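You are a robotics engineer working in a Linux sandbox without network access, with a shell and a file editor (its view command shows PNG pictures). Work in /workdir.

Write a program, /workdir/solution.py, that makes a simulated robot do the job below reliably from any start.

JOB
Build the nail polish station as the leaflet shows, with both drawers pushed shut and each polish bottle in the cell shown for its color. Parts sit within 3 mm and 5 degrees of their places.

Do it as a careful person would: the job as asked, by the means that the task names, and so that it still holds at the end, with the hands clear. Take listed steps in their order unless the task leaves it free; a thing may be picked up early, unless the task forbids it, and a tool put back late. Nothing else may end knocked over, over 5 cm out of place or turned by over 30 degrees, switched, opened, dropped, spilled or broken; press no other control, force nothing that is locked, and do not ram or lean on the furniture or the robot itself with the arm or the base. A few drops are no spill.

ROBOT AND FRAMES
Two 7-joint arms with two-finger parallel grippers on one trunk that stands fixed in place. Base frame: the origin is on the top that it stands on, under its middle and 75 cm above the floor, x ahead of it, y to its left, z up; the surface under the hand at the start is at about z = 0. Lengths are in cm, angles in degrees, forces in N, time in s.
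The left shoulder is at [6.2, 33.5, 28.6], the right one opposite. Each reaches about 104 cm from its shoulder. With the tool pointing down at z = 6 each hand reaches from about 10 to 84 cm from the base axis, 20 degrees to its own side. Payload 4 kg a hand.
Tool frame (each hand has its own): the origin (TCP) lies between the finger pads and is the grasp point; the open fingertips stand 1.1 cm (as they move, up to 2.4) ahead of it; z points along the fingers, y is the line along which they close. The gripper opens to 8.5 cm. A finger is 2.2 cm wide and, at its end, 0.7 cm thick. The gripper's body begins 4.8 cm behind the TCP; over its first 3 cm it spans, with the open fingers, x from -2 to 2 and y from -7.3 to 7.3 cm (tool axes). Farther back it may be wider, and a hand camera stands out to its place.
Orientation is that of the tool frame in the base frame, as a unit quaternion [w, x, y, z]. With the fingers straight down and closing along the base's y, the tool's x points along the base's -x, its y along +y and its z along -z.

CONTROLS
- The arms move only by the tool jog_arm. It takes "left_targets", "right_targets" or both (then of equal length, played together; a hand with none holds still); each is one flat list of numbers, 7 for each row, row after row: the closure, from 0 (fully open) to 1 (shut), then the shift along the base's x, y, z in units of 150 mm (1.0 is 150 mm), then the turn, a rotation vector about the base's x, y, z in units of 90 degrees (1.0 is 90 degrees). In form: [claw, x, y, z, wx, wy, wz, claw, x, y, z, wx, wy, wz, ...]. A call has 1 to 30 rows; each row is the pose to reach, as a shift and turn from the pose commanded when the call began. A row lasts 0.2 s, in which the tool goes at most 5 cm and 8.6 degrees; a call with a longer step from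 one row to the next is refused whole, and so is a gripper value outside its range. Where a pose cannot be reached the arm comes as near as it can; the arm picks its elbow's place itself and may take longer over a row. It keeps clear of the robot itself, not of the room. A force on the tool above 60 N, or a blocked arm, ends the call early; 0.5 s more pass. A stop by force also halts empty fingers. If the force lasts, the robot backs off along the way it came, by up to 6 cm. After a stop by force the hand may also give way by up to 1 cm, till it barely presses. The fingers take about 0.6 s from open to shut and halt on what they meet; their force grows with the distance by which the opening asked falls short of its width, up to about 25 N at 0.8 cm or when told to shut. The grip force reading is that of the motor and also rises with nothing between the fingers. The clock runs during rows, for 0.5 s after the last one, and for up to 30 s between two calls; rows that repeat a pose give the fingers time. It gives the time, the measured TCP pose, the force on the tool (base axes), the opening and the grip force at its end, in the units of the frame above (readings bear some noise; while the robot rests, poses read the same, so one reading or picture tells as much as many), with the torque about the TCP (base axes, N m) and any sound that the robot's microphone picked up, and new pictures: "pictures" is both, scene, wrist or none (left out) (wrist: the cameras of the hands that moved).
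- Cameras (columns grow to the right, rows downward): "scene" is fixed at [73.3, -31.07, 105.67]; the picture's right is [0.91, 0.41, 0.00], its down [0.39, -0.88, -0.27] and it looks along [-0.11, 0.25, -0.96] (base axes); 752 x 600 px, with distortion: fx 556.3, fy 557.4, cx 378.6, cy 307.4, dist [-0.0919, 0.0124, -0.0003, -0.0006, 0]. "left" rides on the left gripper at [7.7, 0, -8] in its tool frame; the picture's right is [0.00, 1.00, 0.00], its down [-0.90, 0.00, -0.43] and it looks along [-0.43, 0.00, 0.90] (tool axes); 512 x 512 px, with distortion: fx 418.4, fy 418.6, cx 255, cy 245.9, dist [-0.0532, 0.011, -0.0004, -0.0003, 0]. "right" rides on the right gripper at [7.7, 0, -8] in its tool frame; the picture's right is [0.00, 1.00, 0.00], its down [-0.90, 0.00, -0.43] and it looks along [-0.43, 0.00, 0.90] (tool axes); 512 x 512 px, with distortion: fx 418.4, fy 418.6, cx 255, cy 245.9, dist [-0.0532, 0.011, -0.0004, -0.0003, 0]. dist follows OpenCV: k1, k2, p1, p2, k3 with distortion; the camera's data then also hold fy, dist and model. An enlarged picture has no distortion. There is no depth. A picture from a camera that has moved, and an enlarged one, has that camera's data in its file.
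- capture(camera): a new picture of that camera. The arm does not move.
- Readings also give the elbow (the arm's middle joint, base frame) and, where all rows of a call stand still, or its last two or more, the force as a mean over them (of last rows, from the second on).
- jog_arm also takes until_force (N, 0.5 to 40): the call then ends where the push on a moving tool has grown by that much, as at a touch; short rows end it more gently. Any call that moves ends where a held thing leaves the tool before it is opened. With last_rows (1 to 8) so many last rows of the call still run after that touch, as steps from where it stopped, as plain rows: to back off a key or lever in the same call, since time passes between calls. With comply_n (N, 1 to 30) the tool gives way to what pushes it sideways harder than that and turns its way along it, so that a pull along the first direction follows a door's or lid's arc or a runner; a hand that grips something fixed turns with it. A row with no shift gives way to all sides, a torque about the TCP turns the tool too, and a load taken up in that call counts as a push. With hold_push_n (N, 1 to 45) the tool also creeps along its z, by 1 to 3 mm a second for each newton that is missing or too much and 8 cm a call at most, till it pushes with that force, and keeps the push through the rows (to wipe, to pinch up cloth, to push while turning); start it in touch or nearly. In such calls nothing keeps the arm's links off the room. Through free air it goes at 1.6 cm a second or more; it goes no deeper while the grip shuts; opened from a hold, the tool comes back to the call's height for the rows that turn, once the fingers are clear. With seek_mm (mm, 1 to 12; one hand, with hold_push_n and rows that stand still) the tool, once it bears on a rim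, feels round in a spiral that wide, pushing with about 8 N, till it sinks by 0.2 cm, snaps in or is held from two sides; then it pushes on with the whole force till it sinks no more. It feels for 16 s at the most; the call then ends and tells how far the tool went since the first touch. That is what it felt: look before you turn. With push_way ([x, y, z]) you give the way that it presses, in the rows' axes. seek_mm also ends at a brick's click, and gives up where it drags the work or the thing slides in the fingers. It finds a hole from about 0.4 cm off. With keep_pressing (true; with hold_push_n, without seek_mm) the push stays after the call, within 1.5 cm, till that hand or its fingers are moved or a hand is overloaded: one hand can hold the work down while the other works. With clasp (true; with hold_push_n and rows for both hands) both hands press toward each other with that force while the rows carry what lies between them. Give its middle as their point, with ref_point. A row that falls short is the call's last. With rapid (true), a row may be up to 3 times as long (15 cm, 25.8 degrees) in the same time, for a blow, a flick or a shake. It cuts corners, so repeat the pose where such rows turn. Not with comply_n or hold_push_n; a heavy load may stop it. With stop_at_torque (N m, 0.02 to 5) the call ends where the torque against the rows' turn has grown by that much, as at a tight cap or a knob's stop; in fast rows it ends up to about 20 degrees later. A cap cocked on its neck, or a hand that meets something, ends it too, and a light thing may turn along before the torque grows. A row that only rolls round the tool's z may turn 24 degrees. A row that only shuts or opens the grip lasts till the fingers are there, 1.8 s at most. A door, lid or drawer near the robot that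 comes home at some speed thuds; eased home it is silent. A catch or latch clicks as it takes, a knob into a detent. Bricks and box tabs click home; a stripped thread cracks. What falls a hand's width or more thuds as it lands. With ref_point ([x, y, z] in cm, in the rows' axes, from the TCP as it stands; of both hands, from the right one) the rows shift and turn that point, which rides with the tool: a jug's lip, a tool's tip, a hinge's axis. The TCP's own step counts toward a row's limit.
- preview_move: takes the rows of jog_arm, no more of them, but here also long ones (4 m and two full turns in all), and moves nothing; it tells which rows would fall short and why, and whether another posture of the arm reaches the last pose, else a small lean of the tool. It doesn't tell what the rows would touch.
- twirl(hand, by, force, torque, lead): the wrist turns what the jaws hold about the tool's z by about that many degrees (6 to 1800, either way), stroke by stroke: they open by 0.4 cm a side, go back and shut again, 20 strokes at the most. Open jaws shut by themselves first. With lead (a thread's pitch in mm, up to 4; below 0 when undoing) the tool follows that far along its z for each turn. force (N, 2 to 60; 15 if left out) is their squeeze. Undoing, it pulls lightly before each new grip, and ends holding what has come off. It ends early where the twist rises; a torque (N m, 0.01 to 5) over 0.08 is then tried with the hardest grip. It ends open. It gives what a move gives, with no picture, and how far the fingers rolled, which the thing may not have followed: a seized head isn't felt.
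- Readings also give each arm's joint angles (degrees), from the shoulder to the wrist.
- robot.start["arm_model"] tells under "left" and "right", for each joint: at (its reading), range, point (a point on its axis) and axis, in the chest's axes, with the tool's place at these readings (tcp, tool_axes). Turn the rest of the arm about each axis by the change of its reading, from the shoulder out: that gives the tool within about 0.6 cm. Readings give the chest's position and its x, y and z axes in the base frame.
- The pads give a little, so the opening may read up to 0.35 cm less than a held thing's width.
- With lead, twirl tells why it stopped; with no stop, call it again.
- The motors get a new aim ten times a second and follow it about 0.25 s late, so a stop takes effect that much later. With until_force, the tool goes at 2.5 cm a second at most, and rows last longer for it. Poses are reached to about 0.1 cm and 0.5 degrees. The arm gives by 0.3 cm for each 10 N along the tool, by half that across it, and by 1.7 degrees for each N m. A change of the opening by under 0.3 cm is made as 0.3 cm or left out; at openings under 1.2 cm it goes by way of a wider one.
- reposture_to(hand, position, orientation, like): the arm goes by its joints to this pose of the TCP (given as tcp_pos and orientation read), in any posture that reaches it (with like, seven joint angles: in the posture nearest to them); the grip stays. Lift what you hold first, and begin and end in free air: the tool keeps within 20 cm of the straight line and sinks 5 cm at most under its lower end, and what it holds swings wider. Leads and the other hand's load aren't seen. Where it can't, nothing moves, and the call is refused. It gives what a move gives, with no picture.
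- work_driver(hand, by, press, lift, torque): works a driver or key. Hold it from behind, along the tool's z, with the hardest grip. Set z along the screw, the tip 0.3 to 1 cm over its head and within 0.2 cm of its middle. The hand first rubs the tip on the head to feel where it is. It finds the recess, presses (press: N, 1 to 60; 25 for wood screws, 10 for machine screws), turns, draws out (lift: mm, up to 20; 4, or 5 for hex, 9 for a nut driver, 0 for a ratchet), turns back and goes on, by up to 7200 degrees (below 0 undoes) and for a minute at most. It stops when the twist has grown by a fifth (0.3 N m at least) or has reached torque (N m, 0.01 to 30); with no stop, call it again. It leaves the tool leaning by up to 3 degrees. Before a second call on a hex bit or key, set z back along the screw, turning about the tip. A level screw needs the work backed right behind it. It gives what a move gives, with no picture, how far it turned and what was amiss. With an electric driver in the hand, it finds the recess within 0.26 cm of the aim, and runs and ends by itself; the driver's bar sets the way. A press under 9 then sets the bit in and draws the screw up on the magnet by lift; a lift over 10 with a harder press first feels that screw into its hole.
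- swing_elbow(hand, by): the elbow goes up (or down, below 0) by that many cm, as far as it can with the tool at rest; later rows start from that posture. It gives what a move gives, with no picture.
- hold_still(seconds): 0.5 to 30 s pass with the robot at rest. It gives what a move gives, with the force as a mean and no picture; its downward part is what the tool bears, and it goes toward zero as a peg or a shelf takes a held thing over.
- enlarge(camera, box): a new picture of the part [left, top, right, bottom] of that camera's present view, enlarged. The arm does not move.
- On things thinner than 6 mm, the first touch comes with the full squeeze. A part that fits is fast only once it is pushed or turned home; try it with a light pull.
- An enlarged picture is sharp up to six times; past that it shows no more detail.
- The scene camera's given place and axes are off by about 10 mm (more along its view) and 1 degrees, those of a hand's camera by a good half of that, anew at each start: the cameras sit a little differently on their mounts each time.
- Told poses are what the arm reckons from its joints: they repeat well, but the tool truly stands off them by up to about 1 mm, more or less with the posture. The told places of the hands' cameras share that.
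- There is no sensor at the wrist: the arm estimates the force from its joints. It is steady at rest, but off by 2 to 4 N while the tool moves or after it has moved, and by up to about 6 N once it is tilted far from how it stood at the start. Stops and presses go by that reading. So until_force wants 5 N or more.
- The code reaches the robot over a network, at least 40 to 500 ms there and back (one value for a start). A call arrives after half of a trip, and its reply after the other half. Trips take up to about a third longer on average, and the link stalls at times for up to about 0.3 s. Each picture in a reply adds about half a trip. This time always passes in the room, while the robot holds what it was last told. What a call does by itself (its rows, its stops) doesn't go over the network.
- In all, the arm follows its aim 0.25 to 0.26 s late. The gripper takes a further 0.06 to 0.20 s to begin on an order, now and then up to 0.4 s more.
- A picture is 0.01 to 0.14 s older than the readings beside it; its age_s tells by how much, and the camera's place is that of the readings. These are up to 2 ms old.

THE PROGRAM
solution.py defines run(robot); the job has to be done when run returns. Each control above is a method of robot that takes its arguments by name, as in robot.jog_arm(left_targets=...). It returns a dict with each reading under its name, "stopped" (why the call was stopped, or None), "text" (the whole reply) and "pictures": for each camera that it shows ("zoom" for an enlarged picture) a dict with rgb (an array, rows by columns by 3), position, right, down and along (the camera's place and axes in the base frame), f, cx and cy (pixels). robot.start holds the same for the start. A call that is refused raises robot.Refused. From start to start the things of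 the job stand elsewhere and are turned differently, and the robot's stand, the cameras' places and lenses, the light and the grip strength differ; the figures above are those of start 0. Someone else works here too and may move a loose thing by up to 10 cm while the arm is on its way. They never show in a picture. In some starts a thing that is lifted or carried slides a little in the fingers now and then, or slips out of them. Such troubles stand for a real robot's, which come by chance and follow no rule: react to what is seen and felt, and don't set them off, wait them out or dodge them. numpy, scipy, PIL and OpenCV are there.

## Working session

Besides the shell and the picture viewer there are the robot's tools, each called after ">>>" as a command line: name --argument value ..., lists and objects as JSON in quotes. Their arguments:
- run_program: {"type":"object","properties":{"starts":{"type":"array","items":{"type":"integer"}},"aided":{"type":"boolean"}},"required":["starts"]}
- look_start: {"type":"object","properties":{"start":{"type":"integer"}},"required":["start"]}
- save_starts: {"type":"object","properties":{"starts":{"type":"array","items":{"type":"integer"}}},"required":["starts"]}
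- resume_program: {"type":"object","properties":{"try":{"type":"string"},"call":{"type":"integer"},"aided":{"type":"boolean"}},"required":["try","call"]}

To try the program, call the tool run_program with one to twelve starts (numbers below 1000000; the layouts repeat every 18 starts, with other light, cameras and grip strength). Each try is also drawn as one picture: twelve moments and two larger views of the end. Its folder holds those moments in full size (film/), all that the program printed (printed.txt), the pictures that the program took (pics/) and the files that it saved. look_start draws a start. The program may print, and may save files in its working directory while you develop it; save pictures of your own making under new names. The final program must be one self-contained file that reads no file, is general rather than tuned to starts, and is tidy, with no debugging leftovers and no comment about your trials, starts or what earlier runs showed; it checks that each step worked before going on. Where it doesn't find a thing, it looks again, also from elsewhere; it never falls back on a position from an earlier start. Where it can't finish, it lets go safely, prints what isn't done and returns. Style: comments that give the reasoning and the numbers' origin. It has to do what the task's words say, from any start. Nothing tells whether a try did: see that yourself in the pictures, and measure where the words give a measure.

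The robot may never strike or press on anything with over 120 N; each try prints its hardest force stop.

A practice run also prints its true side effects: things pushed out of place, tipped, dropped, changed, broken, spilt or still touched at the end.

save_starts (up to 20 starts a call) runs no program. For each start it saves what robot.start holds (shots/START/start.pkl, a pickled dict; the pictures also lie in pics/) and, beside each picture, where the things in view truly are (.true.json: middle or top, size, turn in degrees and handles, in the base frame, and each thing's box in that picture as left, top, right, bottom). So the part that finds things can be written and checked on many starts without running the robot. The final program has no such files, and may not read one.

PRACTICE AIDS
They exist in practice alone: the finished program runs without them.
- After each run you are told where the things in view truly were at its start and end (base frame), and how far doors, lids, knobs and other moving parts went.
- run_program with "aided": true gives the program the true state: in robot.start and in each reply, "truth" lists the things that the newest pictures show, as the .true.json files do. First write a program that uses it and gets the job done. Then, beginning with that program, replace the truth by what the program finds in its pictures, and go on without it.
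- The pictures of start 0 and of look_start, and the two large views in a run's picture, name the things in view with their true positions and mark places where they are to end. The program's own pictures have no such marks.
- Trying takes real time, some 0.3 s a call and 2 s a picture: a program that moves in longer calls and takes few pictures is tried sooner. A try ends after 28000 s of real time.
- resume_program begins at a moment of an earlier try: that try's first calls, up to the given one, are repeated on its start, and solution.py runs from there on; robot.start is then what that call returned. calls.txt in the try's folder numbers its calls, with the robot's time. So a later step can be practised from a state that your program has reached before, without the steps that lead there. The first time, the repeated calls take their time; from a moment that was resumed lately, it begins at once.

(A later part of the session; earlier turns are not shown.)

View /workdir/v/a.jpg

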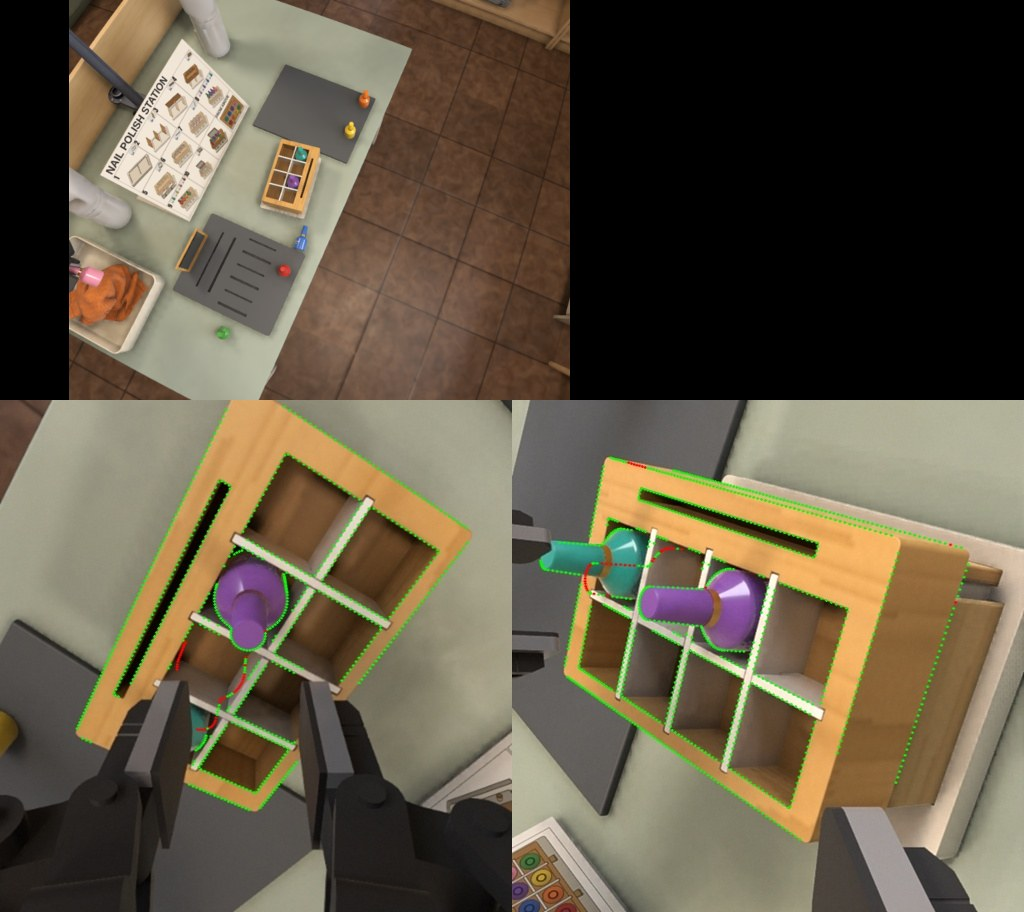

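```bash
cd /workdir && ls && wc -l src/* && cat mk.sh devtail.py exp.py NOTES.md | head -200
```

```text
NOTES.md
cat.py
dbg.py
dev.py
devtail.py
dv.py
ed.py
exp.py
mk.sh
pics
runs
scene_mounts.pkl
shots
solution.py
src
start0
t1.py
t10.py
t11.py
t2.py
t3.py
t4.py
t5.py
t6.py
t7.py
t8.py
t9.py
tools.py
top.py
v
xlib.py
   123 src/a_geom.py
   218 src/b_shapes.py
   276 src/c_vision.py
   222 src/d_arm.py
   172 src/e_room.py
    97 src/f_look.py
   129 src/g_find.py
   220 src/h_survey.py
   169 src/i_plan.py
   273 src/j_handle.py
   218 src/k_build.py
  2117 total
#!/bin/sh
# mk.sh [extra files]: development build
cd /workdir; cat src/[a-z]_*.py devtail.py "$@" > solution.py
# ---- development only ----
import pickle, time, os
np.set_printoptions(precision=2,suppress=True,linewidth=250,formatter={'float':lambda x:('%.2f'%x).rstrip('0').rstrip('.')})
CALLS=[0]; LOG=[]
_call=Link.call
def _counted(self,name,**k):
    r=_call(self,name,**k); CALLS[0]+=1; return r
Link.call=_counted
def _ls(self): return {k:(v if k!='readings' else {a:b for a,b in v.items() if a!='pictures'}) for k,v in self.__dict__.items() if k!='robot'}
Link.__getstate__=_ls
import io
class _P(pickle.Pickler):
    def reducer_override(self,o):
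        if type(o).__name__ in globals() and globals()[type(o).__name__] is type(o) and type(o).__module__==Shape.__module__ and not isinstance(o,BaseException):
            st=o.__getstate__() if type(o) is Link else dict(o.__dict__)
            if type(o) is View: st.pop('smooth',None)
            if isinstance(o,Shape):
                for n,v in globals().items():
                    if v is o: return (eval,(n,))
            return (eval,('object.__new__(%s)'%type(o).__name__,),st)
        return NotImplemented
def dump(o,name):
    with open(name,'wb') as f: _P(f).dump(o)
class _U(pickle.Unpickler):
    def find_class(self,m,n):
        if n=='eval': return lambda s: eval(s,globals())
        return super().find_class(m,n)
def undump(name):
    with open(name,'rb') as f: o=_U(f).load()
    if isinstance(o,tuple) and hasattr(o[0],'things'):
        if hasattr(o[0],'full_rack'):
            for t in o[0].things: t.seat=t.__dict__.pop('pose'); t.holder=None; t.riders=[]
            for t in getattr(o[0],'plates',[]): t.sit_in(o[0].rack)
            del o[0].full_rack
        o[0].trunk=o[0].things[:3]
        for h in o[0].hands:
            if not hasattr(h,'bent'): h.posture,h.bent=np.zeros(7),h.mount
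        for v in getattr(o[0],'lenses',{}).values(): wake(v)
    return o
def wake(v):
    if not hasattr(v,'smooth'): v.smooth=cv2.GaussianBlur(v.rgb.astype(np.float32),(0,0),0.7)
    return v
def checkpoint(job,label=''):
    dump((job,CALLS[0]),'ck_%d.pkl'%CALLS[0]); TRACE('CK',None,[],label)
def resume(robot,path):
    job,CALLS[0]=undump(path); job.link.robot=robot; job.link.readings.update(robot.start); return job
def overlay(view,things,others=(),scale=1):
    wake(view)
    im=cv2.resize(view.rgb,None,fx=scale,fy=scale,interpolation=cv2.INTER_CUBIC) if scale!=1 else view.rgb.copy()
    for t in things:
        own,px,n,pol=seen_edges(view,t,others)
        if len(own)<1: continue
        off,c=find_edges(view,px,n,pol,3)
        for p,o,cc in zip(px,off,c):
            col=(0,255,0) if abs(o)<1.5 and cc>MIN_CONTRAST else (255,0,0)
            cv2.circle(im,tuple(np.round(((p+.5)*scale-.5)*16).astype(int).tolist()),12,col,-1,cv2.LINE_AA,4)
    return im
def strip(ims,name,n=4):
    h=max(i.shape[0] for i in ims); w=max(i.shape[1] for i in ims); n=min(n,len(ims))
    o=np.zeros(((len(ims)+n-1)//n*h,n*w,3),np.uint8)
    for k,i in enumerate(ims): o[k//n*h:k//n*h+i.shape[0],k%n*w:k%n*w+i.shape[1]]=i
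    cv2.imwrite(name,o[...,::-1])
def true_pose(t):
    return shift(t['centre'][0],t['centre'][1],t['foot_top_z'][0])@turn('z',t['yaw'])
NT=[0]; QUIET=set()
def TRACE(tag,thing,views,*vals,things=None):
    NT[0]+=1; os.makedirs('tr',exist_ok=True)
    with open('trace.txt','a') as f: print(NT[0],'c%d'%CALLS[0],'t%d'%(JOB[0].link.readings['time_s'] if JOB else 0),tag,thing.name if thing else '',*[np.round(v,2) if not isinstance(v,(str,type(None),bool,np.bool_)) else v for v in vals],file=f)
    if views and JOB: strip([overlay(v,things or [thing],JOB[0].things) for v in views],'tr/%03d_%s.jpg'%(NT[0],tag),3)
JOB=[]
FULL_RACK=None
def against_truth(job,tr):
    names={'station base':[job.base],'bamboo tray':[job.tray],'small drawer':job.drawers,'polish bottle':list(job.bottles.values()),'long panel':job.plates[3:4]}
    out=[]
    for t in tr:
        if t['name'] in names:
            m=min(names[t['name']],key=lambda x:np.linalg.norm(x.middle-t['centre']))
            d=m.middle-t['centre']; e='%s %.1f'%(m.name[:3],np.linalg.norm(d))
            if t['name']!='polish bottle': e+='/%.0f'%((yaw_of(m.pose)-t['yaw']+180)%360-180)
            if abs(lean_of(m.pose)-t['tilt'])>2.5: e+=' tilt %.0f/%.0f'%(lean_of(m.pose),t['tilt'])
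            out.append(e)
    return ', '.join(out)
def go_on(job,first=0,last=99):
    t0=time.time()
    try:
        for k,(what,step,*args) in enumerate(job.steps()):
            if first<=k<=last:
                job.persist(step,*args); checkpoint(job,'%d %s'%(k,what))
    except Trouble as e: print('FAILED',k,what,e)
    print('real',round(time.time()-t0),'cpu',round(time.process_time()))
def run(robot):
    job=resume(robot,'/workdir/runs/021_start0/ck_509.pkl'); JOB.append(job)
    go_on(job,14)
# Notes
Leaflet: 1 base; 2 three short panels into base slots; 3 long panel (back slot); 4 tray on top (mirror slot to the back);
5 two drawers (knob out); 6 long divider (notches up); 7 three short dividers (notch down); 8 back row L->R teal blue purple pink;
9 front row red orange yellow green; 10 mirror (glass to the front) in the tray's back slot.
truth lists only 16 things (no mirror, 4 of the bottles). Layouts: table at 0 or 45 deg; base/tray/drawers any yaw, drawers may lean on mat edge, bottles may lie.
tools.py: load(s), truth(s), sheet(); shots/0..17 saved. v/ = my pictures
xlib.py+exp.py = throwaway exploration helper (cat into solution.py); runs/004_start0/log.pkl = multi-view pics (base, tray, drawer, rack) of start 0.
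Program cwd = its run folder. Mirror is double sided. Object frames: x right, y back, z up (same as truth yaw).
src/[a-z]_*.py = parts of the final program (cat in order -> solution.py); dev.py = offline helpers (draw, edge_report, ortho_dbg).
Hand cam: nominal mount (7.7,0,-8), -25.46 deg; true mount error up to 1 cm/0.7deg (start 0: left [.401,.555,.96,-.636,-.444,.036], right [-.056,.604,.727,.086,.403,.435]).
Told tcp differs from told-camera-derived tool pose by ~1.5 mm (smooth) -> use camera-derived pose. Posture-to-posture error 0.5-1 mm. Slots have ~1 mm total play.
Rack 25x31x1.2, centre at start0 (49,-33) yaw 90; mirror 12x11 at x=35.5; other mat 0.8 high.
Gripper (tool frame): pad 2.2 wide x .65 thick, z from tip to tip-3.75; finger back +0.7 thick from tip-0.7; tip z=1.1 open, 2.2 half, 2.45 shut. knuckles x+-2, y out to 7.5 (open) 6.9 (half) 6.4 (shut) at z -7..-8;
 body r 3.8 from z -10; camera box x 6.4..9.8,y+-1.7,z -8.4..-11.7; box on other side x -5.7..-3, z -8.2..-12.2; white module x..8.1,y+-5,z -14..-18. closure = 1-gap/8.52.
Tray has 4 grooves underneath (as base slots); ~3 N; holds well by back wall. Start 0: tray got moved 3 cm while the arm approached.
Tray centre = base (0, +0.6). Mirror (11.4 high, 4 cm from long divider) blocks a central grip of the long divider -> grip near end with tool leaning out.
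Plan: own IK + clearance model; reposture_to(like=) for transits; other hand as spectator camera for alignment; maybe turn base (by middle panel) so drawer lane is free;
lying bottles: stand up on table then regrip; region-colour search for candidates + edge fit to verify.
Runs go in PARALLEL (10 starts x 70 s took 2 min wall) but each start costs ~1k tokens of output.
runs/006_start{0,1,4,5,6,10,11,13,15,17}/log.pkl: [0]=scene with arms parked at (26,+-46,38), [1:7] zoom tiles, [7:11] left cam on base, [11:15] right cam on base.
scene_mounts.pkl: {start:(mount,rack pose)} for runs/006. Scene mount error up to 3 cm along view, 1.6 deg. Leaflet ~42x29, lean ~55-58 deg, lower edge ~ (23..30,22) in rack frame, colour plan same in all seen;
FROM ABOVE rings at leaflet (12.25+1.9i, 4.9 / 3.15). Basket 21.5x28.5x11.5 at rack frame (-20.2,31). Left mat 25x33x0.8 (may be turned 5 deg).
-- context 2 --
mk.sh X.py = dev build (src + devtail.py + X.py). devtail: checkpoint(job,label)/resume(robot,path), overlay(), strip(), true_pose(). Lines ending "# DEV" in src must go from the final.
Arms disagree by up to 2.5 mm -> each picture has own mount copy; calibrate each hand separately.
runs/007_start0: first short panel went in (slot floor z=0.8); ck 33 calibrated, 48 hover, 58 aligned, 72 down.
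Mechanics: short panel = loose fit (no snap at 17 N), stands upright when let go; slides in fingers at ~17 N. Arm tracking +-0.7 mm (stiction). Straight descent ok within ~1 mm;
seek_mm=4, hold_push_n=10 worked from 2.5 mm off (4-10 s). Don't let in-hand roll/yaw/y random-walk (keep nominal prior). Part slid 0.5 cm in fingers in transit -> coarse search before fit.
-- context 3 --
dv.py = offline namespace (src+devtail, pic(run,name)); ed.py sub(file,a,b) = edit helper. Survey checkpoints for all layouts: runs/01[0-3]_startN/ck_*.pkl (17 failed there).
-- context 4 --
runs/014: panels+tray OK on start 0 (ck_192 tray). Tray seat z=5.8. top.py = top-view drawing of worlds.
```

```bash
cd /workdir && cat src/a_geom.py src/b_shapes.py
```

```text
import functools
import itertools

import cv2
import numpy as np
from scipy.spatial.distance import cdist
from scipy.spatial.transform import Rotation

# --------------------------------------------------------------------------
# Poses. All are 4 x 4 matrices; lengths are in cm and angles in degrees.
# --------------------------------------------------------------------------

UP = np.array([0.0, 0.0, 1.0])


def shift(x=0.0, y=0.0, z=0.0):
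    pose = np.eye(4)
    pose[:3, 3] = x, y, z
    return pose


def turn(axis, degrees):
    """A turn about the axis 'x', 'y' or 'z'."""
    i = 'xyz'.index(axis)
    j, k = (i + 1) % 3, (i + 2) % 3
    pose = np.eye(4)
    pose[j, j] = pose[k, k] = np.cos(np.radians(degrees))
    pose[k, j] = np.sin(np.radians(degrees))
    pose[j, k] = -pose[k, j]
    return pose


def make_pose(position, axes):
    pose = shift(*position)
    pose[:3, :3] = Rotation.from_matrix(axes).as_matrix()   # squares up rounded axes
    return pose


def inverse(pose):
    back = np.eye(4)
    back[:3, :3] = pose[:3, :3].T
    back[:3, 3] = -pose[:3, :3].T @ pose[:3, 3]
    return back


def apply(pose, points):
    return np.asarray(points, float) @ pose[:3, :3].T + pose[:3, 3]


def from_vector(six):
    """The pose for a shift and a rotation vector in degrees."""
    pose = shift(*six[:3])
    pose[:3, :3] = Rotation.from_rotvec(six[3:], degrees=True).as_matrix()
    return pose


def to_vector(pose):
    return np.r_[pose[:3, 3], Rotation.from_matrix(pose[:3, :3]).as_rotvec(degrees=True)]


def step_between(start, end):
    """The shift and the turn from one pose to another, in the base's axes."""
    spin = Rotation.from_matrix(end[:3, :3] @ start[:3, :3].T).as_rotvec(degrees=True)
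    return np.r_[end[:3, 3] - start[:3, 3], spin]


def stepped(pose, six):
    """The pose after a shift and a turn about its own origin, in the base's axes."""
    moved = from_vector(six)
    moved[:3, :3] = moved[:3, :3] @ pose[:3, :3]
    moved[:3, 3] += pose[:3, 3]
    return moved


def raised(pose, by):
    return shift(0, 0, by) @ pose


def backed(tool, by):
    """The tool's pose drawn back along its fingers."""
    return tool @ shift(0, 0, -by)


def levelled(pose, height):
    return shift(*pose[:2, 3], height) @ turn('z', yaw_of(pose))


def between(start, end, spacing):
    """Poses along the straight way from one pose to another, both included."""
    six = step_between(start, end)
    count = int(max(np.linalg.norm(six[:3]), np.linalg.norm(six[3:]) / 4) / spacing) + 2
    return np.array([stepped(start, share * six) for share in np.linspace(0, 1, count)])


def apart(a, b):
    """Distance and angle between two poses."""
    six = step_between(a, b)
    return np.linalg.norm(six[:3]), np.linalg.norm(six[3:])


def yaw_of(pose):
    return np.degrees(np.arctan2(pose[1, 0], pose[0, 0]))


def lean_of(pose):
    """How far the pose's z axis is from upright."""
    return np.degrees(np.arccos(np.clip(pose[2, 2], -1.0, 1.0)))


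def box_about(middle, half, count=2):
    """The corners of a cube, or a finer grid of points in it."""
    return np.add(middle, list(itertools.product(np.linspace(-half, half, count), repeat=3)))


NOWHERE = shift(0, 0, -1000)    # the pose of a thing that hasn't been found


def TRACE(*a): pass  # DEV
def unit(vectors):
    vectors = np.asarray(vectors, float)
    return vectors / np.maximum(np.linalg.norm(vectors, axis=-1, keepdims=True), 1e-9)


# --------------------------------------------------------------------------
# The kit's shapes, measured in close pictures. A part's x runs along its length,
# y to its back and z up, from the middle of its underside.
# --------------------------------------------------------------------------

class Shape:
    """Solid boxes (to hide things and to keep clear of) and the straight edges that show."""

    def __init__(self, boxes, spacing=0.25):
        self.boxes = np.array(boxes, float).reshape(-1, 3, 2).transpose(0, 2, 1)   # low, high corner
        self.screens = self.boxes
        self.spacing = spacing
        self.points, self.along, self.outward = (np.zeros((0, 3)) for _ in range(3))
        self.polarity = np.zeros(0)
        self.names = []  # DEV

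    @property
    def size(self):
        return np.ptp(self.boxes.reshape(-1, 3), axis=0)

    def edge(self, start, end, outward, polarity=0, trim=0.08):
        """polarity 1: the picture is darker on the edge's outward side; 0.5: mostly so; 0: either way."""
        start, end = np.array(start, float), np.array(end, float)
        length = np.linalg.norm(end - start)
        count = max(3, int(length / self.spacing))
        share = np.linspace(trim, length - trim, count)[:, None] / length
        self.points = np.r_[self.points, start + share * (end - start)]
        self.along = np.r_[self.along, np.tile(unit(end - start), (count, 1))]
        self.outward = np.r_[self.outward, np.tile(outward, (count, 1))]
        self.polarity = np.r_[self.polarity, np.full(count, polarity)]
        self.names += [(tuple(start.round(3).tolist()), tuple(end.round(3).tolist()))] * count  # DEV

    def rim(self, xs, ys, z, hole=False, polarity=0, trim=0.1):
        """A level rectangle: the outline of a face, or of a hole in one."""
        for side in (0, 1):
            sign = (2 * side - 1) * (-1 if hole else 1)
            self.edge((xs[0], ys[side], z), (xs[1], ys[side], z), (0, sign, 0), polarity, trim)
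            self.edge((xs[side], ys[0], z), (xs[side], ys[1], z), (sign, 0, 0), polarity, trim)

    def uprights(self, xs, ys, zs):
        for (i, x), (j, y) in itertools.product(enumerate(xs), enumerate(ys)):
            self.edge((x, y, zs[0]), (x, y, zs[1]), (2 * i - 1, 2 * j - 1, 0))

    def groove(self, mouth, inward):
        """The outline of a divider's groove, 0.5 wide and 0.3 deep, in the top of a wall."""
        mouth, inward = np.array(mouth), np.array(inward)
        across = 0.25 * np.cross(UP, inward)
        self.edge(mouth + 0.3 * inward - across, mouth + 0.3 * inward + across, -inward, 1)
        for side in (-across, across):
            self.edge(mouth + side, mouth + side + 0.3 * inward, -unit(side), 1)

    def outline(self, view, to_camera):
        """The points that the shape itself doesn't hide, their normals in the picture, polarity."""
        eye = inverse(to_camera)[:3, 3]
        keep = ~hidden(self.points, eye, np.eye(4), self.screens, -0.01)
        points = self.points[keep]

        def image_of(vectors):
            return (view.pixels(apply(to_camera, points + 0.01 * vectors[keep]))
                    - view.pixels(apply(to_camera, points)))

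        tangent = unit(image_of(self.along))
        normals = np.stack([-tangent[:, 1], tangent[:, 0]], axis=1)
        normals *= np.where(np.sum(normals * image_of(self.outward), axis=1) < 0, -1, 1)[:, None]
        return points, normals, self.polarity[keep]


def around(middle, width):
    return middle - width / 2, middle + width / 2


BASE_TOP = 1.8
SHORT_SLOTS = [(x, 0.15) for x in (-8.8, 0.0, 8.8)]
LONG_SLOT_Y = 5.56


def base_shape():
    shape = Shape([[around(0, 20), around(0, 13.7), (0, BASE_TOP)]])
    shape.rim(around(0, 20), around(0, 13.7), BASE_TOP, polarity=0.5, trim=0.8)   # round corners
    for x, y in SHORT_SLOTS:
        shape.rim(around(x, 0.7), around(y, 9.0), BASE_TOP, hole=True, polarity=1)
    shape.rim(around(0, 17.1), around(LONG_SLOT_Y, 0.7), BASE_TOP, hole=True, polarity=1)
    return shape


TRAY_TOP = 4.0
WELL_FLOOR = 1.0
WELL_X, WELL_Y = (-8.3, 8.3), (-5.0, 3.0)
GROOVES_X = (-4.25, 0.0, 4.25)
GROOVE_Y = -1.0
MIRROR_SLOT_Y = 4.6


def tray_shape():
    xs, ys, zs = around(0, 19.4), around(0, 11.7), (0, TRAY_TOP)
    shape = Shape([[xs, ys, (0, WELL_FLOOR)], [xs, (ys[0], WELL_Y[0]), zs], [xs, (WELL_Y[1], ys[1]), zs],
                   [(xs[0], WELL_X[0]), ys, zs], [(WELL_X[1], xs[1]), ys, zs]])
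    shape.rim(xs, ys, TRAY_TOP, trim=0.5)
    shape.rim(xs, ys, 0.0, trim=0.5)
    shape.rim(WELL_X, WELL_Y, TRAY_TOP, hole=True, polarity=1)
    shape.rim(around(0, 12.1), around(MIRROR_SLOT_Y, 0.55), TRAY_TOP, hole=True, polarity=1)
    for side in (0, 1):
        shape.groove((WELL_X[side], GROOVE_Y, TRAY_TOP), (2 * side - 1, 0, 0))
        for x in GROOVES_X:
            shape.groove((x, WELL_Y[side], TRAY_TOP), (0, 2 * side - 1, 0))
    return shape


def drawer_shape():
    xs, ys, zs, wall = around(0, 8.0), around(0, 10.0), (0, 3.8), 0.4
    inner_x, inner_y = around(0, 8.0 - 2 * wall), around(0, 10.0 - 2 * wall)
    shape = Shape([[xs, ys, (0, wall)], [xs, (ys[0], inner_y[0]), zs], [xs, (inner_y[1], ys[1]), zs],
                   [(xs[0], inner_x[0]), ys, zs], [(inner_x[1], xs[1]), ys, zs],
                   [around(0, 1.4), (-6.4, -5.0), around(1.9, 1.4)]])
    shape.rim(xs, ys, zs[1], polarity=1, trim=0.2)
    shape.rim(inner_x, inner_y, zs[1], hole=True, polarity=1)
    shape.rim(xs, ys, 0.12, trim=0.2)       # rounded off, so the shadow begins a little way up
    ring = np.array([(np.cos(angle), 0, np.sin(angle)) for angle in np.radians(np.arange(0, 361, 45))])
    for a, b in zip(ring, ring[1:]):
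        shape.edge((0, -6.35, 1.9) + 0.76 * a, (0, -6.35, 1.9) + 0.76 * b, unit(a + b))
    shape.screens = shape.boxes[:-1]        # the knob's box would hide the knob's own rim
    return shape


def plate_shape(length, thickness, height, notches=(), notched_top=True):
    """A flat part on edge. Notches are 0.45 wide and go half way through its height."""
    xs, ys = around(0, length), around(0, thickness)
    shape = Shape([[xs, ys, (0, height)]])
    notched, whole = (height, 0.0) if notched_top else (0.0, height)
    shape.rim(xs, ys, whole)
    shape.uprights(xs, ys, (0, height))
    ends = [xs[0], *itertools.chain(*(around(x, 0.45) for x in notches)), xs[1]]
    for piece in zip(ends[::2], ends[1::2]):
        shape.rim(piece, ys, notched)
    for x in notches:
        shape.uprights(around(x, 0.45), ys, sorted((height / 2, notched)))
    return shape


SHORT_PANEL = plate_shape(8.9, 0.6, 5.4)
LONG_PANEL = plate_shape(17.0, 0.6, 5.4)
LONG_DIVIDER = plate_shape(17.1, 0.4, 3.0, GROOVES_X)
SHORT_DIVIDER = plate_shape(8.5, 0.4, 3.0, (0.0,), notched_top=False)
MIRROR = plate_shape(12.0, 0.5, 11.0)


def slab_shape(length, width, height):
    shape = Shape([[around(0, length), around(0, width), (0, height)]], spacing=0.5)
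    shape.rim(around(0, length), around(0, width), height, polarity=-1, trim=0.8)
    return shape


RACK = slab_shape(25.0, 31.0, 1.2)
MAT = slab_shape(25.0, 33.0, 0.8)

# The rack holds each flat part in a slot of its own: name, shape, pose in the rack.
RACKED = ([('short panel', SHORT_PANEL, shift(x, -2.8, 0.4) @ turn('z', 90)) for x in (6, -2, -10)]
          + [('long panel', LONG_PANEL, shift(0, 5.5, 0.4)), ('long divider', LONG_DIVIDER, shift(0, 9.5, 0.4))]
          + [('short divider', SHORT_DIVIDER, shift(x, -2.8, 0.4) @ turn('z', 90)) for x in (10, 2, -6)]
          + [('mirror', MIRROR, shift(0, 13.5, 0.4))])


def leaflet_shape():
    """A sheet of 42.3 x 29 that leans back at 56 degrees, with the room behind it for its stand."""
    foot, head = np.array([0, 0, 1.0]), np.array([0, 16.2, 25.0])
    shape = Shape([[around(0, 42.3), (head[1] * k / 12, 18), (0, 3 + 2 * k)] for k in range(12)], spacing=0.7)
    half = np.array([21.15, 0, 0])
    shape.edge(foot - half, foot + half, (0, -1, 0), 1)
    shape.edge(head - half, head + half, (0, 1, 0), 1)
    for side in (-half, half):
        shape.edge(foot + side, head + side, unit(side), 1)
    shape.screens = shape.boxes[:0]     # the boxes enclose the sheet, yet don't hide it
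    return shape


LEAFLET = leaflet_shape()
BASKET = Shape([[around(0, 28), around(0, 35), (0, 12)]])     # with 3 cm to spare all round


class BottleShape(Shape):
    """A body of revolution. Its outline is that of two convex pieces: the flask and the cap."""

    PROFILES = ([(1.55, 0.0), (1.7, 0.2), (1.7, 3.2), (0.8, 4.05)], [(0.78, 4.05), (0.65, 7.2)])

    def __init__(self):
        super().__init__([[around(0, 3.4), around(0, 2.0), (0, 3.5)], [around(0, 2.0), around(0, 3.4), (0, 3.5)],
                          [around(0, 2.8), around(0, 2.8), (0, 3.5)], [around(0, 1.5), around(0, 1.5), (0, 7.2)]])
        angles = np.radians(np.arange(0, 360, 10))
        self.pieces = [np.array([(r * np.cos(a), r * np.sin(a), z) for r, z in profile for a in angles])
                       for profile in self.PROFILES]

    def hulls(self, view, to_camera):
        """For each piece, the corners of its outline in the bottle's frame and in the picture."""
        found = []
        for piece in self.pieces:
            pixels = view.pixels(apply(to_camera, piece)).astype(np.float32)
            order = cv2.convexHull(pixels, returnPoints=False).ravel()
            found.append((piece[order], pixels[order]))
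        return found

    def outline(self, view, to_camera):
        hulls = self.hulls(view, to_camera)
        points, normals = [], []
        for (corners, pixels), (_, other) in zip(hulls, hulls[::-1]):
            for i in range(len(corners)):
                count = int(np.linalg.norm(corners[i] - corners[i - 1]) / self.spacing) + 1
                dx, dy = unit(pixels[i] - pixels[i - 1])
                for share in (np.arange(count) + 0.5) / count:
                    pixel = pixels[i - 1] + share * (pixels[i] - pixels[i - 1])
                    if cv2.pointPolygonTest(other, (float(pixel[0]), float(pixel[1])), False) < 0:
                        points.append(corners[i - 1] + share * (corners[i] - corners[i - 1]))
                        normals.append((dy, -dx))
        return np.reshape(points, (-1, 3)), np.reshape(normals, (-1, 2)), np.zeros(len(points))


BASE, TRAY, DRAWER, BOTTLE = base_shape(), tray_shape(), drawer_shape(), BottleShape()
```

```bash
cd /workdir && cat src/d_arm.py src/e_room.py
```

```text
# --------------------------------------------------------------------------
# The arms: reach, outline and motion.
# --------------------------------------------------------------------------

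FULL_GAP = 8.52
DOWN = turn('y', 180)       # fingers straight down, closing along y
CAMERA = shift(7.68, 0, -8.02) @ turn('z', 90) @ turn('x', -25.46)     # in the tool frame


def fingertip(gap):
    """How far the fingertips stand ahead of the TCP: the fingers swing on an arc."""
    return float(np.interp(gap, (0, 1.7, 4.3, 6.5, FULL_GAP), (2.42, 2.4, 2.2, 1.8, 1.1)))


@functools.lru_cache
def finger_boxes(gap):
    """Pads, fingers and their links as a staircase of boxes, measured in side views."""
    half, tip = gap / 2, fingertip(gap)
    knee, top = half + 3.5, 6.5 + 0.11 * gap
    steps = [(1.1, half, half + 0.65, tip - 3.75, tip), (1.1, half, half + 1.35, tip - 3.9, tip - 0.7),
             (1.5, half, half + 2.4, tip - 4.4, tip - 3.75), (1.6, half, knee, tip - 5.5, tip - 4.3),
             (2.0, half / 2, (2 * knee + top) / 3, tip - 7, tip - 5.5),
             (2.0, 0, (knee + 2 * top) / 3, tip - 8.5, min(tip - 7, -4.8)), (2.0, 0, top, -10, tip - 8.5)]
    return Shape([[(-x, x), sorted((side * y0, side * y1)), (z0, z1)]
                  for x, y0, y1, z0, z1 in steps for side in (-1, 1)]).boxes


# The gripper's body, the box opposite the camera, the camera, and the arm's own camera housing.
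HAND_BOXES = Shape([[(-3.8, 3.8), (-4, 4), (-22, -10)], [(-5.8, -3), (-1.8, 1.8), (-12.3, -8.1)],
                    [(3.5, 9.9), (-1.8, 1.8), (-12.5, -8.3)], [(3, 8.2), (-5.2, 5.2), (-18, -13.5)]]).boxes
LINK_RADIUS = 5.0       # the arm's links are 9.2 cm thick


def box_points(boxes, spacing):
    """Points on the boxes' faces."""
    clouds = []
    for low, high in boxes:
        lines = [np.linspace(a, b, int(np.ceil((b - a) / spacing)) + 1) for a, b in zip(low, high)]
        grid = np.stack(np.meshgrid(*lines), axis=-1).reshape(-1, 3)
        clouds.append(grid[np.any((grid == low) | (grid == high), axis=1)])
    return np.concatenate(clouds)


def box_distance(points, pose, boxes):
    """Distance of each point from the nearest of the boxes; below 0 inside one."""
    local = apply(inverse(pose), points)[..., None, :]
    out = np.maximum(boxes[:, 0] - local, local - boxes[:, 1])
    return (np.linalg.norm(np.maximum(out, 0), axis=-1) + np.minimum(out.max(axis=-1), 0)).min(axis=-1)


class Chain:
    """Forward and inverse kinematics of one arm, for many poses at once."""

    def __init__(self, model, chest):
        self.rest = np.array(model['at'])
        self.limits = np.array(model['range'])
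        self.points = apply(chest, model['point'])
        self.axes = np.array(model['axis']) @ chest[:3, :3].T
        self.tool = chest @ make_pose(model['tcp'], np.array(model['tool_axes']).T)
        self.shoulder = self.points[1]
        self.wrist_back = np.linalg.norm(self.points[5] - self.tool[:3, 3])

    def forward(self, joints):
        """Tool poses, and the joints' places and axes, for rows of joint angles."""
        joints = np.atleast_2d(joints)
        frame = np.tile(np.eye(4), (len(joints), 1, 1))
        points, axes = np.zeros((2, len(joints), 7, 3))
        for i, (point, axis) in enumerate(zip(self.points, self.axes)):
            points[:, i] = frame[:, :3, :3] @ point + frame[:, :3, 3]
            axes[:, i] = frame[:, :3, :3] @ axis
            link = np.tile(np.eye(4), (len(joints), 1, 1))
            link[:, :3, :3] = Rotation.from_rotvec(np.outer(joints[:, i] - self.rest[i], axis),
                                                   degrees=True).as_matrix()
            link[:, :3, 3] = point - link[:, :3, :3] @ point
            frame = frame @ link
        return frame @ self.tool, points, axes

    def solve(self, targets, near=None):
        """Elbow-up joint angles for the tool poses, and the degrees each has to spare (< 0: none)."""
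        targets = np.array(targets).reshape(-1, 4, 4)
        if near is None:
            reach = targets[:, :3, 3] - self.wrist_back * targets[:, :3, 2] - self.shoulder
            joints = np.tile([0.0, 35, 0, 85, 0, 60, 0], (len(targets), 1))
            joints[:, 0] = np.degrees(np.arctan2(reach[:, 1], reach[:, 0])) * self.axes[0, 2]
            tool, _, axes = self.forward(joints)    # roll the last joint as near as it gets
            joints[:, 6] = np.degrees(np.arctan2(
                np.sum(np.cross(tool[:, :3, 1], targets[:, :3, 1]) * axes[:, 6], axis=1),
                np.sum(tool[:, :3, 1] * targets[:, :3, 1], axis=1)))
        else:
            joints = np.array(np.broadcast_to(near, (len(targets), 7)), float)
        lever = 30.0    # cm of shift that count as much as a radian of turn
        for _ in range(24):
            tool, points, axes = self.forward(joints)
            spin = Rotation.from_matrix(targets[:, :3, :3] @ tool[:, :3, :3].transpose(0, 2, 1))
            miss = np.c_[(targets[:, :3, 3] - tool[:, :3, 3]) / lever, spin.as_rotvec()]
            jacobian = np.concatenate([np.cross(axes, tool[:, None, :3, 3] - points) / lever, axes], axis=2)
            solver = jacobian @ np.linalg.inv(jacobian.transpose(0, 2, 1) @ jacobian + 1e-3 * np.eye(6))
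            # The spare freedom untwists the upper arm and the forearm, which keeps the elbow up.
            wish = -np.radians(joints) * [0, 0, 0.3, 0, 0.1, 0, 0]
            left = miss - np.einsum('nji,nj->ni', jacobian, wish)
            change = np.degrees(wish + np.einsum('nji,ni->nj', solver, left))
            joints += change / np.maximum(1, np.abs(change).max(axis=1, keepdims=True) / 25)
        if near is None:
            joints = (joints + 180) % 360 - 180
        spare = np.minimum(joints - self.limits[:, 0], self.limits[:, 1] - joints)
        spare[:, 3] = np.minimum(spare[:, 3], joints[:, 3] - 12)    # a stretched elbow follows badly
        return joints, np.where(np.linalg.norm(miss, axis=1) < 0.01, spare.min(axis=1), -1.0)

    def spheres(self, joints):
        """Centres of spheres along the links, from the foot to the wrist, for rows of joint angles."""
        _, points, _ = self.forward(joints)
        corners = points[:, [0, 1, 3, 5, 6]]
        corners[:, 0, 2] = LINK_RADIUS
        corners[:, 4] = (2 * corners[:, 4] + corners[:, 3]) / 3
        share = np.linspace(0, 1, 7)[1:, None]
        return np.concatenate([corners[:, :1]] + [a[:, None] + share * (b - a)[:, None] for a, b in
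                              zip(corners.transpose(1, 0, 2), corners.transpose(1, 0, 2)[1:])], axis=1)


class Hand:
    """One arm with its gripper and camera."""

    def __init__(self, link, name):
        self.link, self.name = link, name
        start = link.readings
        chest = make_pose(start['chest position'], np.array(start['chest axes']).T)
        self.chain = Chain(start['arm_model'][name], chest)
        self.side = 1 if name == 'left' else -1
        self.mount = Estimate(np.eye(4), (0.6, 0.6, 0.6, 0.6, 0.6, 0.6))
        self.posture, self.bent = np.zeros(7), self.mount
        self.cast = np.ones(3)
        self.closure = 0.0
        self.offset = np.zeros(6)
        self.held = None        # the thing in the fingers
        self.grip = None        # how it was taken
        self.slip = None        # how it has slid between the pads since
        self.in_hand = None     # its pose in the tool frame
        self.origin = None      # the holder and the seat that it came from

    def reading(self, name):
        return np.array(self.link.readings[f'{self.name}_{name}'])

    @property
    def joints(self):
        return self.reading('joint angles')

    @property
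    def gap(self):
        return float(self.reading('finger_gap'))

    @property
    def told(self):
        w, x, y, z = self.reading('orientation')
        return make_pose(self.reading('tcp_pos'), Rotation.from_quat([x, y, z, w]).as_matrix())

    @property
    def tool(self):
        """The tool's pose in the frame that the camera measures things in."""
        return stepped(self.told, self.offset)

    def picture(self, box=None):
        # Each posture bends the arm a little differently, so each has its own copy of the mount.
        if np.abs(self.joints - self.posture).max() > 0.3:
            self.posture, self.bent = self.joints, self.mount
        self.bent = Estimate(self.bent.pose, [0.15] * 3 + [0.2] * 3)
        view = self.link.picture(self.name, self.bent, self.cast, box)
        # The told camera and the told tool disagree by a millimetre or two, slowly varying with
        # the posture. Steering by the camera's account cancels that against what it sees.
        self.offset = step_between(self.told, view.told @ inverse(CAMERA))
        return view

    def rows(self, steps, **options):
        """Play rows of (shift, turn) from the present aim. Returns why it stopped, or None."""
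        flat = [float(value) for six in steps for value in (self.closure, *six[:3] / 15, *six[3:] / 90)]
        return self.link.call('jog_arm', **{f'{self.name}_targets': flat}, **options)['stopped']

    def nudge(self, six, pace=3.0, **options):
        """Go straight by a shift and a turn, pace cm (or 2.5 times as many degrees) a row."""
        six = np.r_[six, np.zeros(6 - len(six))]
        count = int(max(1, np.ceil(np.linalg.norm(six[:3]) / pace),
                        np.ceil(np.linalg.norm(six[3:]) / min(2.5 * pace, 8))))
        for first in range(0, count, 30):
            stopped = self.rows([six * (k + 1) / count for k in range(min(30, count - first))], **options)
            if stopped:
                return stopped
        return None

    def line(self, target, pace=3.0, **options):
        return self.nudge(step_between(self.tool, target), pace, **options)

    def swing(self, target, joints):
        """Go by the joints to a pose, in the posture given."""
        aim = stepped(target, -self.offset)
        x, y, z, w = Rotation.from_matrix(aim[:3, :3]).as_quat()
        return self.link.call('reposture_to', hand=self.name, position=aim[:3, 3].tolist(),
                              orientation=[float(w), float(x), float(y), float(z)],
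                              like=[float(angle) for angle in joints])['stopped']

    def set_gap(self, gap):
        self.closure = float(np.clip(1 - gap / FULL_GAP, 0, 1))
        self.rows([np.zeros(6)] * 2)


class Link:
    """The robot's calls, with the newest of all readings."""

    def __init__(self, robot):
        self.robot = robot
        self.readings = dict(robot.start)

    def call(self, name, **arguments):
        reply = getattr(self.robot, name)(**arguments)
        self.readings.update(reply)
        return reply

    def picture(self, camera, mount, cast, box=None):
        if box is None:
            return View(self.call('capture', camera=camera)['pictures'][camera], mount, cast)
        reply = self.call('enlarge', camera=camera, box=[int(round(value)) for value in box])
        return View(reply['pictures']['zoom'], mount, cast)


# --------------------------------------------------------------------------
# Keeping clear: of the things on the table, and of the other arm.
# --------------------------------------------------------------------------

class Trouble(Exception):
    """A step didn't go as planned. The message says how."""


class NoGrip(Trouble):
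    """A thing can't be moved along any of these ways, as things stand."""

    def __init__(self, thing, ways):
        super().__init__(f'no grip on the {thing.name} suits both where it is and where it goes')
        self.thing, self.ways = thing, ways


@functools.lru_cache
def hand_points(gap, spacing):
    """Points on the hand, and the extra room that each wants: the body more than the fingers."""
    points = np.r_[box_points(finger_boxes(gap), spacing), box_points(HAND_BOXES, 2.5 * spacing)]
    return points, np.interp(points[:, 2], (-9, -3), (0.6, 0.0))


class Body:
    """An arm with its hand and load, in one posture or in a row of them, as points with radii."""

    def __init__(self, hand, joints, tools=None, gap=None, load=None):
        joints = np.atleast_2d(joints)
        self.tools = hand.chain.forward(joints)[0] if tools is None else np.reshape(tools, (-1, 4, 4))
        self.links = hand.chain.spheres(joints)
        self.gap = round(hand.gap if gap is None else gap, 1)
        self.load = load    # (shape, its pose in the tool frame)

    def points(self, spacing, first_link=0):
        own, radii = hand_points(self.gap, spacing)
        if self.load:
            carried = apply(self.load[1], box_points(self.load[0].boxes, 1.5 * spacing))
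            own, radii = np.r_[own, carried], np.r_[radii, np.zeros(len(carried))]
        placed = own @ self.tools[:, :3, :3].transpose(0, 2, 1) + self.tools[:, None, :3, 3]
        links = self.links[:, first_link:]
        radii = np.r_[radii, np.full(links.shape[1], LINK_RADIUS + 1)]
        return np.concatenate([placed, links], axis=1).reshape(-1, 3), np.tile(radii, len(links))

    def from_things(self, things, spacing=0.6):
        """The least room to the table and to the things, in cm; anything over 4 counts as 4."""
        points, radii = self.points(spacing, first_link=10)     # from near the elbow: the shoulder stays put
        least = min(4.0, (points[:, 2] - radii).min())
        for thing in things:
            near = np.linalg.norm(points - thing.middle, axis=1) < thing.radius + radii + least
            if near.any():
                least = min(least, (box_distance(points[near], thing.pose, thing.shape.boxes) - radii[near]).min())
        return least

    def from_body(self, other):
        (mine, my_radii), (theirs, their_radii) = self.points(4.0), other.points(4.0)
        return (cdist(mine, theirs) - my_radii[:, None] - their_radii).min()


ARMS_APART = 3.0    # cm between the two arms' models; the robot stops an arm that comes too near
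SPARE = 4.0         # degrees to keep from a joint's limit


class Room:
    """The things on the table and the two hands, which it moves about without touching anything."""

    def __init__(self, robot):
        self.link = Link(robot)
        self.hands = [Hand(self.link, name) for name in ('left', 'right')]
        post = Shape([[around(0, 11), around(0, 11), (0, 32)]])
        self.trunk = [Thing('mast', Shape([[around(0, 13), around(0, 13), (0, 110)]]), np.eye(4))]
        self.trunk += [Thing('arm foot', post, shift(*hand.chain.shoulder[:2])) for hand in self.hands]
        self.things = list(self.trunk)

    def other(self, hand):
        return self.hands[hand is self.hands[0]]

    def body(self, hand, joints=None, tools=None):
        """The arm as it is now, or with its present opening and load in other postures."""
        load = hand.held and (hand.held.shape, hand.in_hand)
        return Body(hand, hand.joints if joints is None else joints, tools, load=load)

    def hand_with(self, thing):
        return next((hand for hand in self.hands if hand.held is thing), None)

    def standing(self, *but):
        """The things that no hand holds."""
        return [thing for thing in self.things if thing not in but and not self.hand_with(thing)]

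    def route(self, hand, target):
        """A clear way to target: straight up, over by the joints, straight down. None if there is none."""
        here, things, other = hand.tool, self.standing(), self.body(self.other(hand))
        (last,), (spare,) = hand.chain.solve(target)
        if spare < 0:
            return None

        def leg(low, joints, height):
            """The top of the climb from a pose, drawn in toward the shoulder as reach demands."""
            if height <= low[2, 3]:
                return low, joints
            inward = unit(hand.chain.shoulder[:2] - low[:2, 3])
            for drawn in (0, 6, 12, -8):
                poses = between(low, shift(*drawn * inward, height - low[2, 3]) @ low, 2.5)
                path, spares = hand.chain.solve(poses, joints)
                body = self.body(hand, path[1:], poses[1:])
                if spares[1:].min() > 0 and body.from_things(things, 1.2) > 0.3 and body.from_body(other) > 1:
                    return poses[-1], path[-1]
            return None, None

        def clear(first, second):
            """Whether a swing has room. The robot keeps clear of its trunk by itself, so that needs less."""
            path = np.linspace(first, second, int(np.abs(second - first).max() / 3) + 2)
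            body = self.body(hand, path)
            if body.from_body(other) < 1.5:
                return False
            return (body.from_things([thing for thing in things if thing not in self.trunk], 1.5) > 2.0
                    and body.from_things(self.trunk, 4) > -0.5)

        climbs = []
        for height in (0, 14, 20, 26, 33, 40, 48):
            (out, first), (over, second) = leg(here, hand.joints, height), leg(target, last, height)
            if out is not None and over is not None:
                climbs.append((out, over, first, second))
                if clear(first, second):
                    return out, over, [first, second]
        # Failing that, by way of an upright hand high up, out in front of the shoulder.
        vias, spares = hand.chain.solve([shift(*hand.chain.shoulder[:2]) @ turn('z', heading) @ shift(reach, 0, 38)
                                         @ turn('z', 180) @ DOWN for heading in (0, -40, 40) for reach in (45, 30)])
        for (out, over, first, second), via in itertools.product(climbs, vias[spares > SPARE]):
            via = np.r_[via[:6], (first[6] + second[6]) / 2]
            if clear(first, via) and clear(via, second):
                return out, over, [first, via, second]
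        return None

    def travel(self, hand, target):
        """Take the hand to a pose in free air. The other arm makes way if it has to."""
        way = self.route(hand, target)
        other = self.other(hand)
        if way is None and not other.held and not self.parked(other):
            self.park(other)
            way = self.route(hand, target)
        if way is None:
            raise Trouble(f'there is no clear way for the {hand.name} hand')
        out, over, corners = way
        stopped = None
        if apart(hand.tool, out)[0] > 0.5:
            stopped = hand.line(out)
        # In pieces of 60 degrees at the shoulder, the arc stays within what one call allows.
        postures = np.concatenate([np.linspace(first, second, int(abs(second[0] - first[0]) / 60) + 2)[1:]
                                   for first, second in zip(corners, corners[1:])])
        try:
            for pose, joints in zip([*hand.chain.forward(postures)[0][:-1], over], postures):
                stopped = stopped or hand.swing(pose, joints)
        except self.link.robot.Refused as refusal:
            stopped = str(refusal)
        if not stopped and apart(over, target)[0] > 0.1:
            stopped = hand.line(target)
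        if stopped:
            raise Trouble(f'the {hand.name} arm was stopped: {stopped}')

    @staticmethod
    def rest(hand):
        """Beside its own shoulder, where the arm hides nothing of the table from the scene camera."""
        return shift(26, 46 * hand.side, 38) @ turn('z', 180) @ DOWN

    def parked(self, hand):
        return apart(hand.tool, self.rest(hand))[0] < 3

    def park(self, hand):
        if not self.parked(hand):
            self.travel(hand, self.rest(hand))
```

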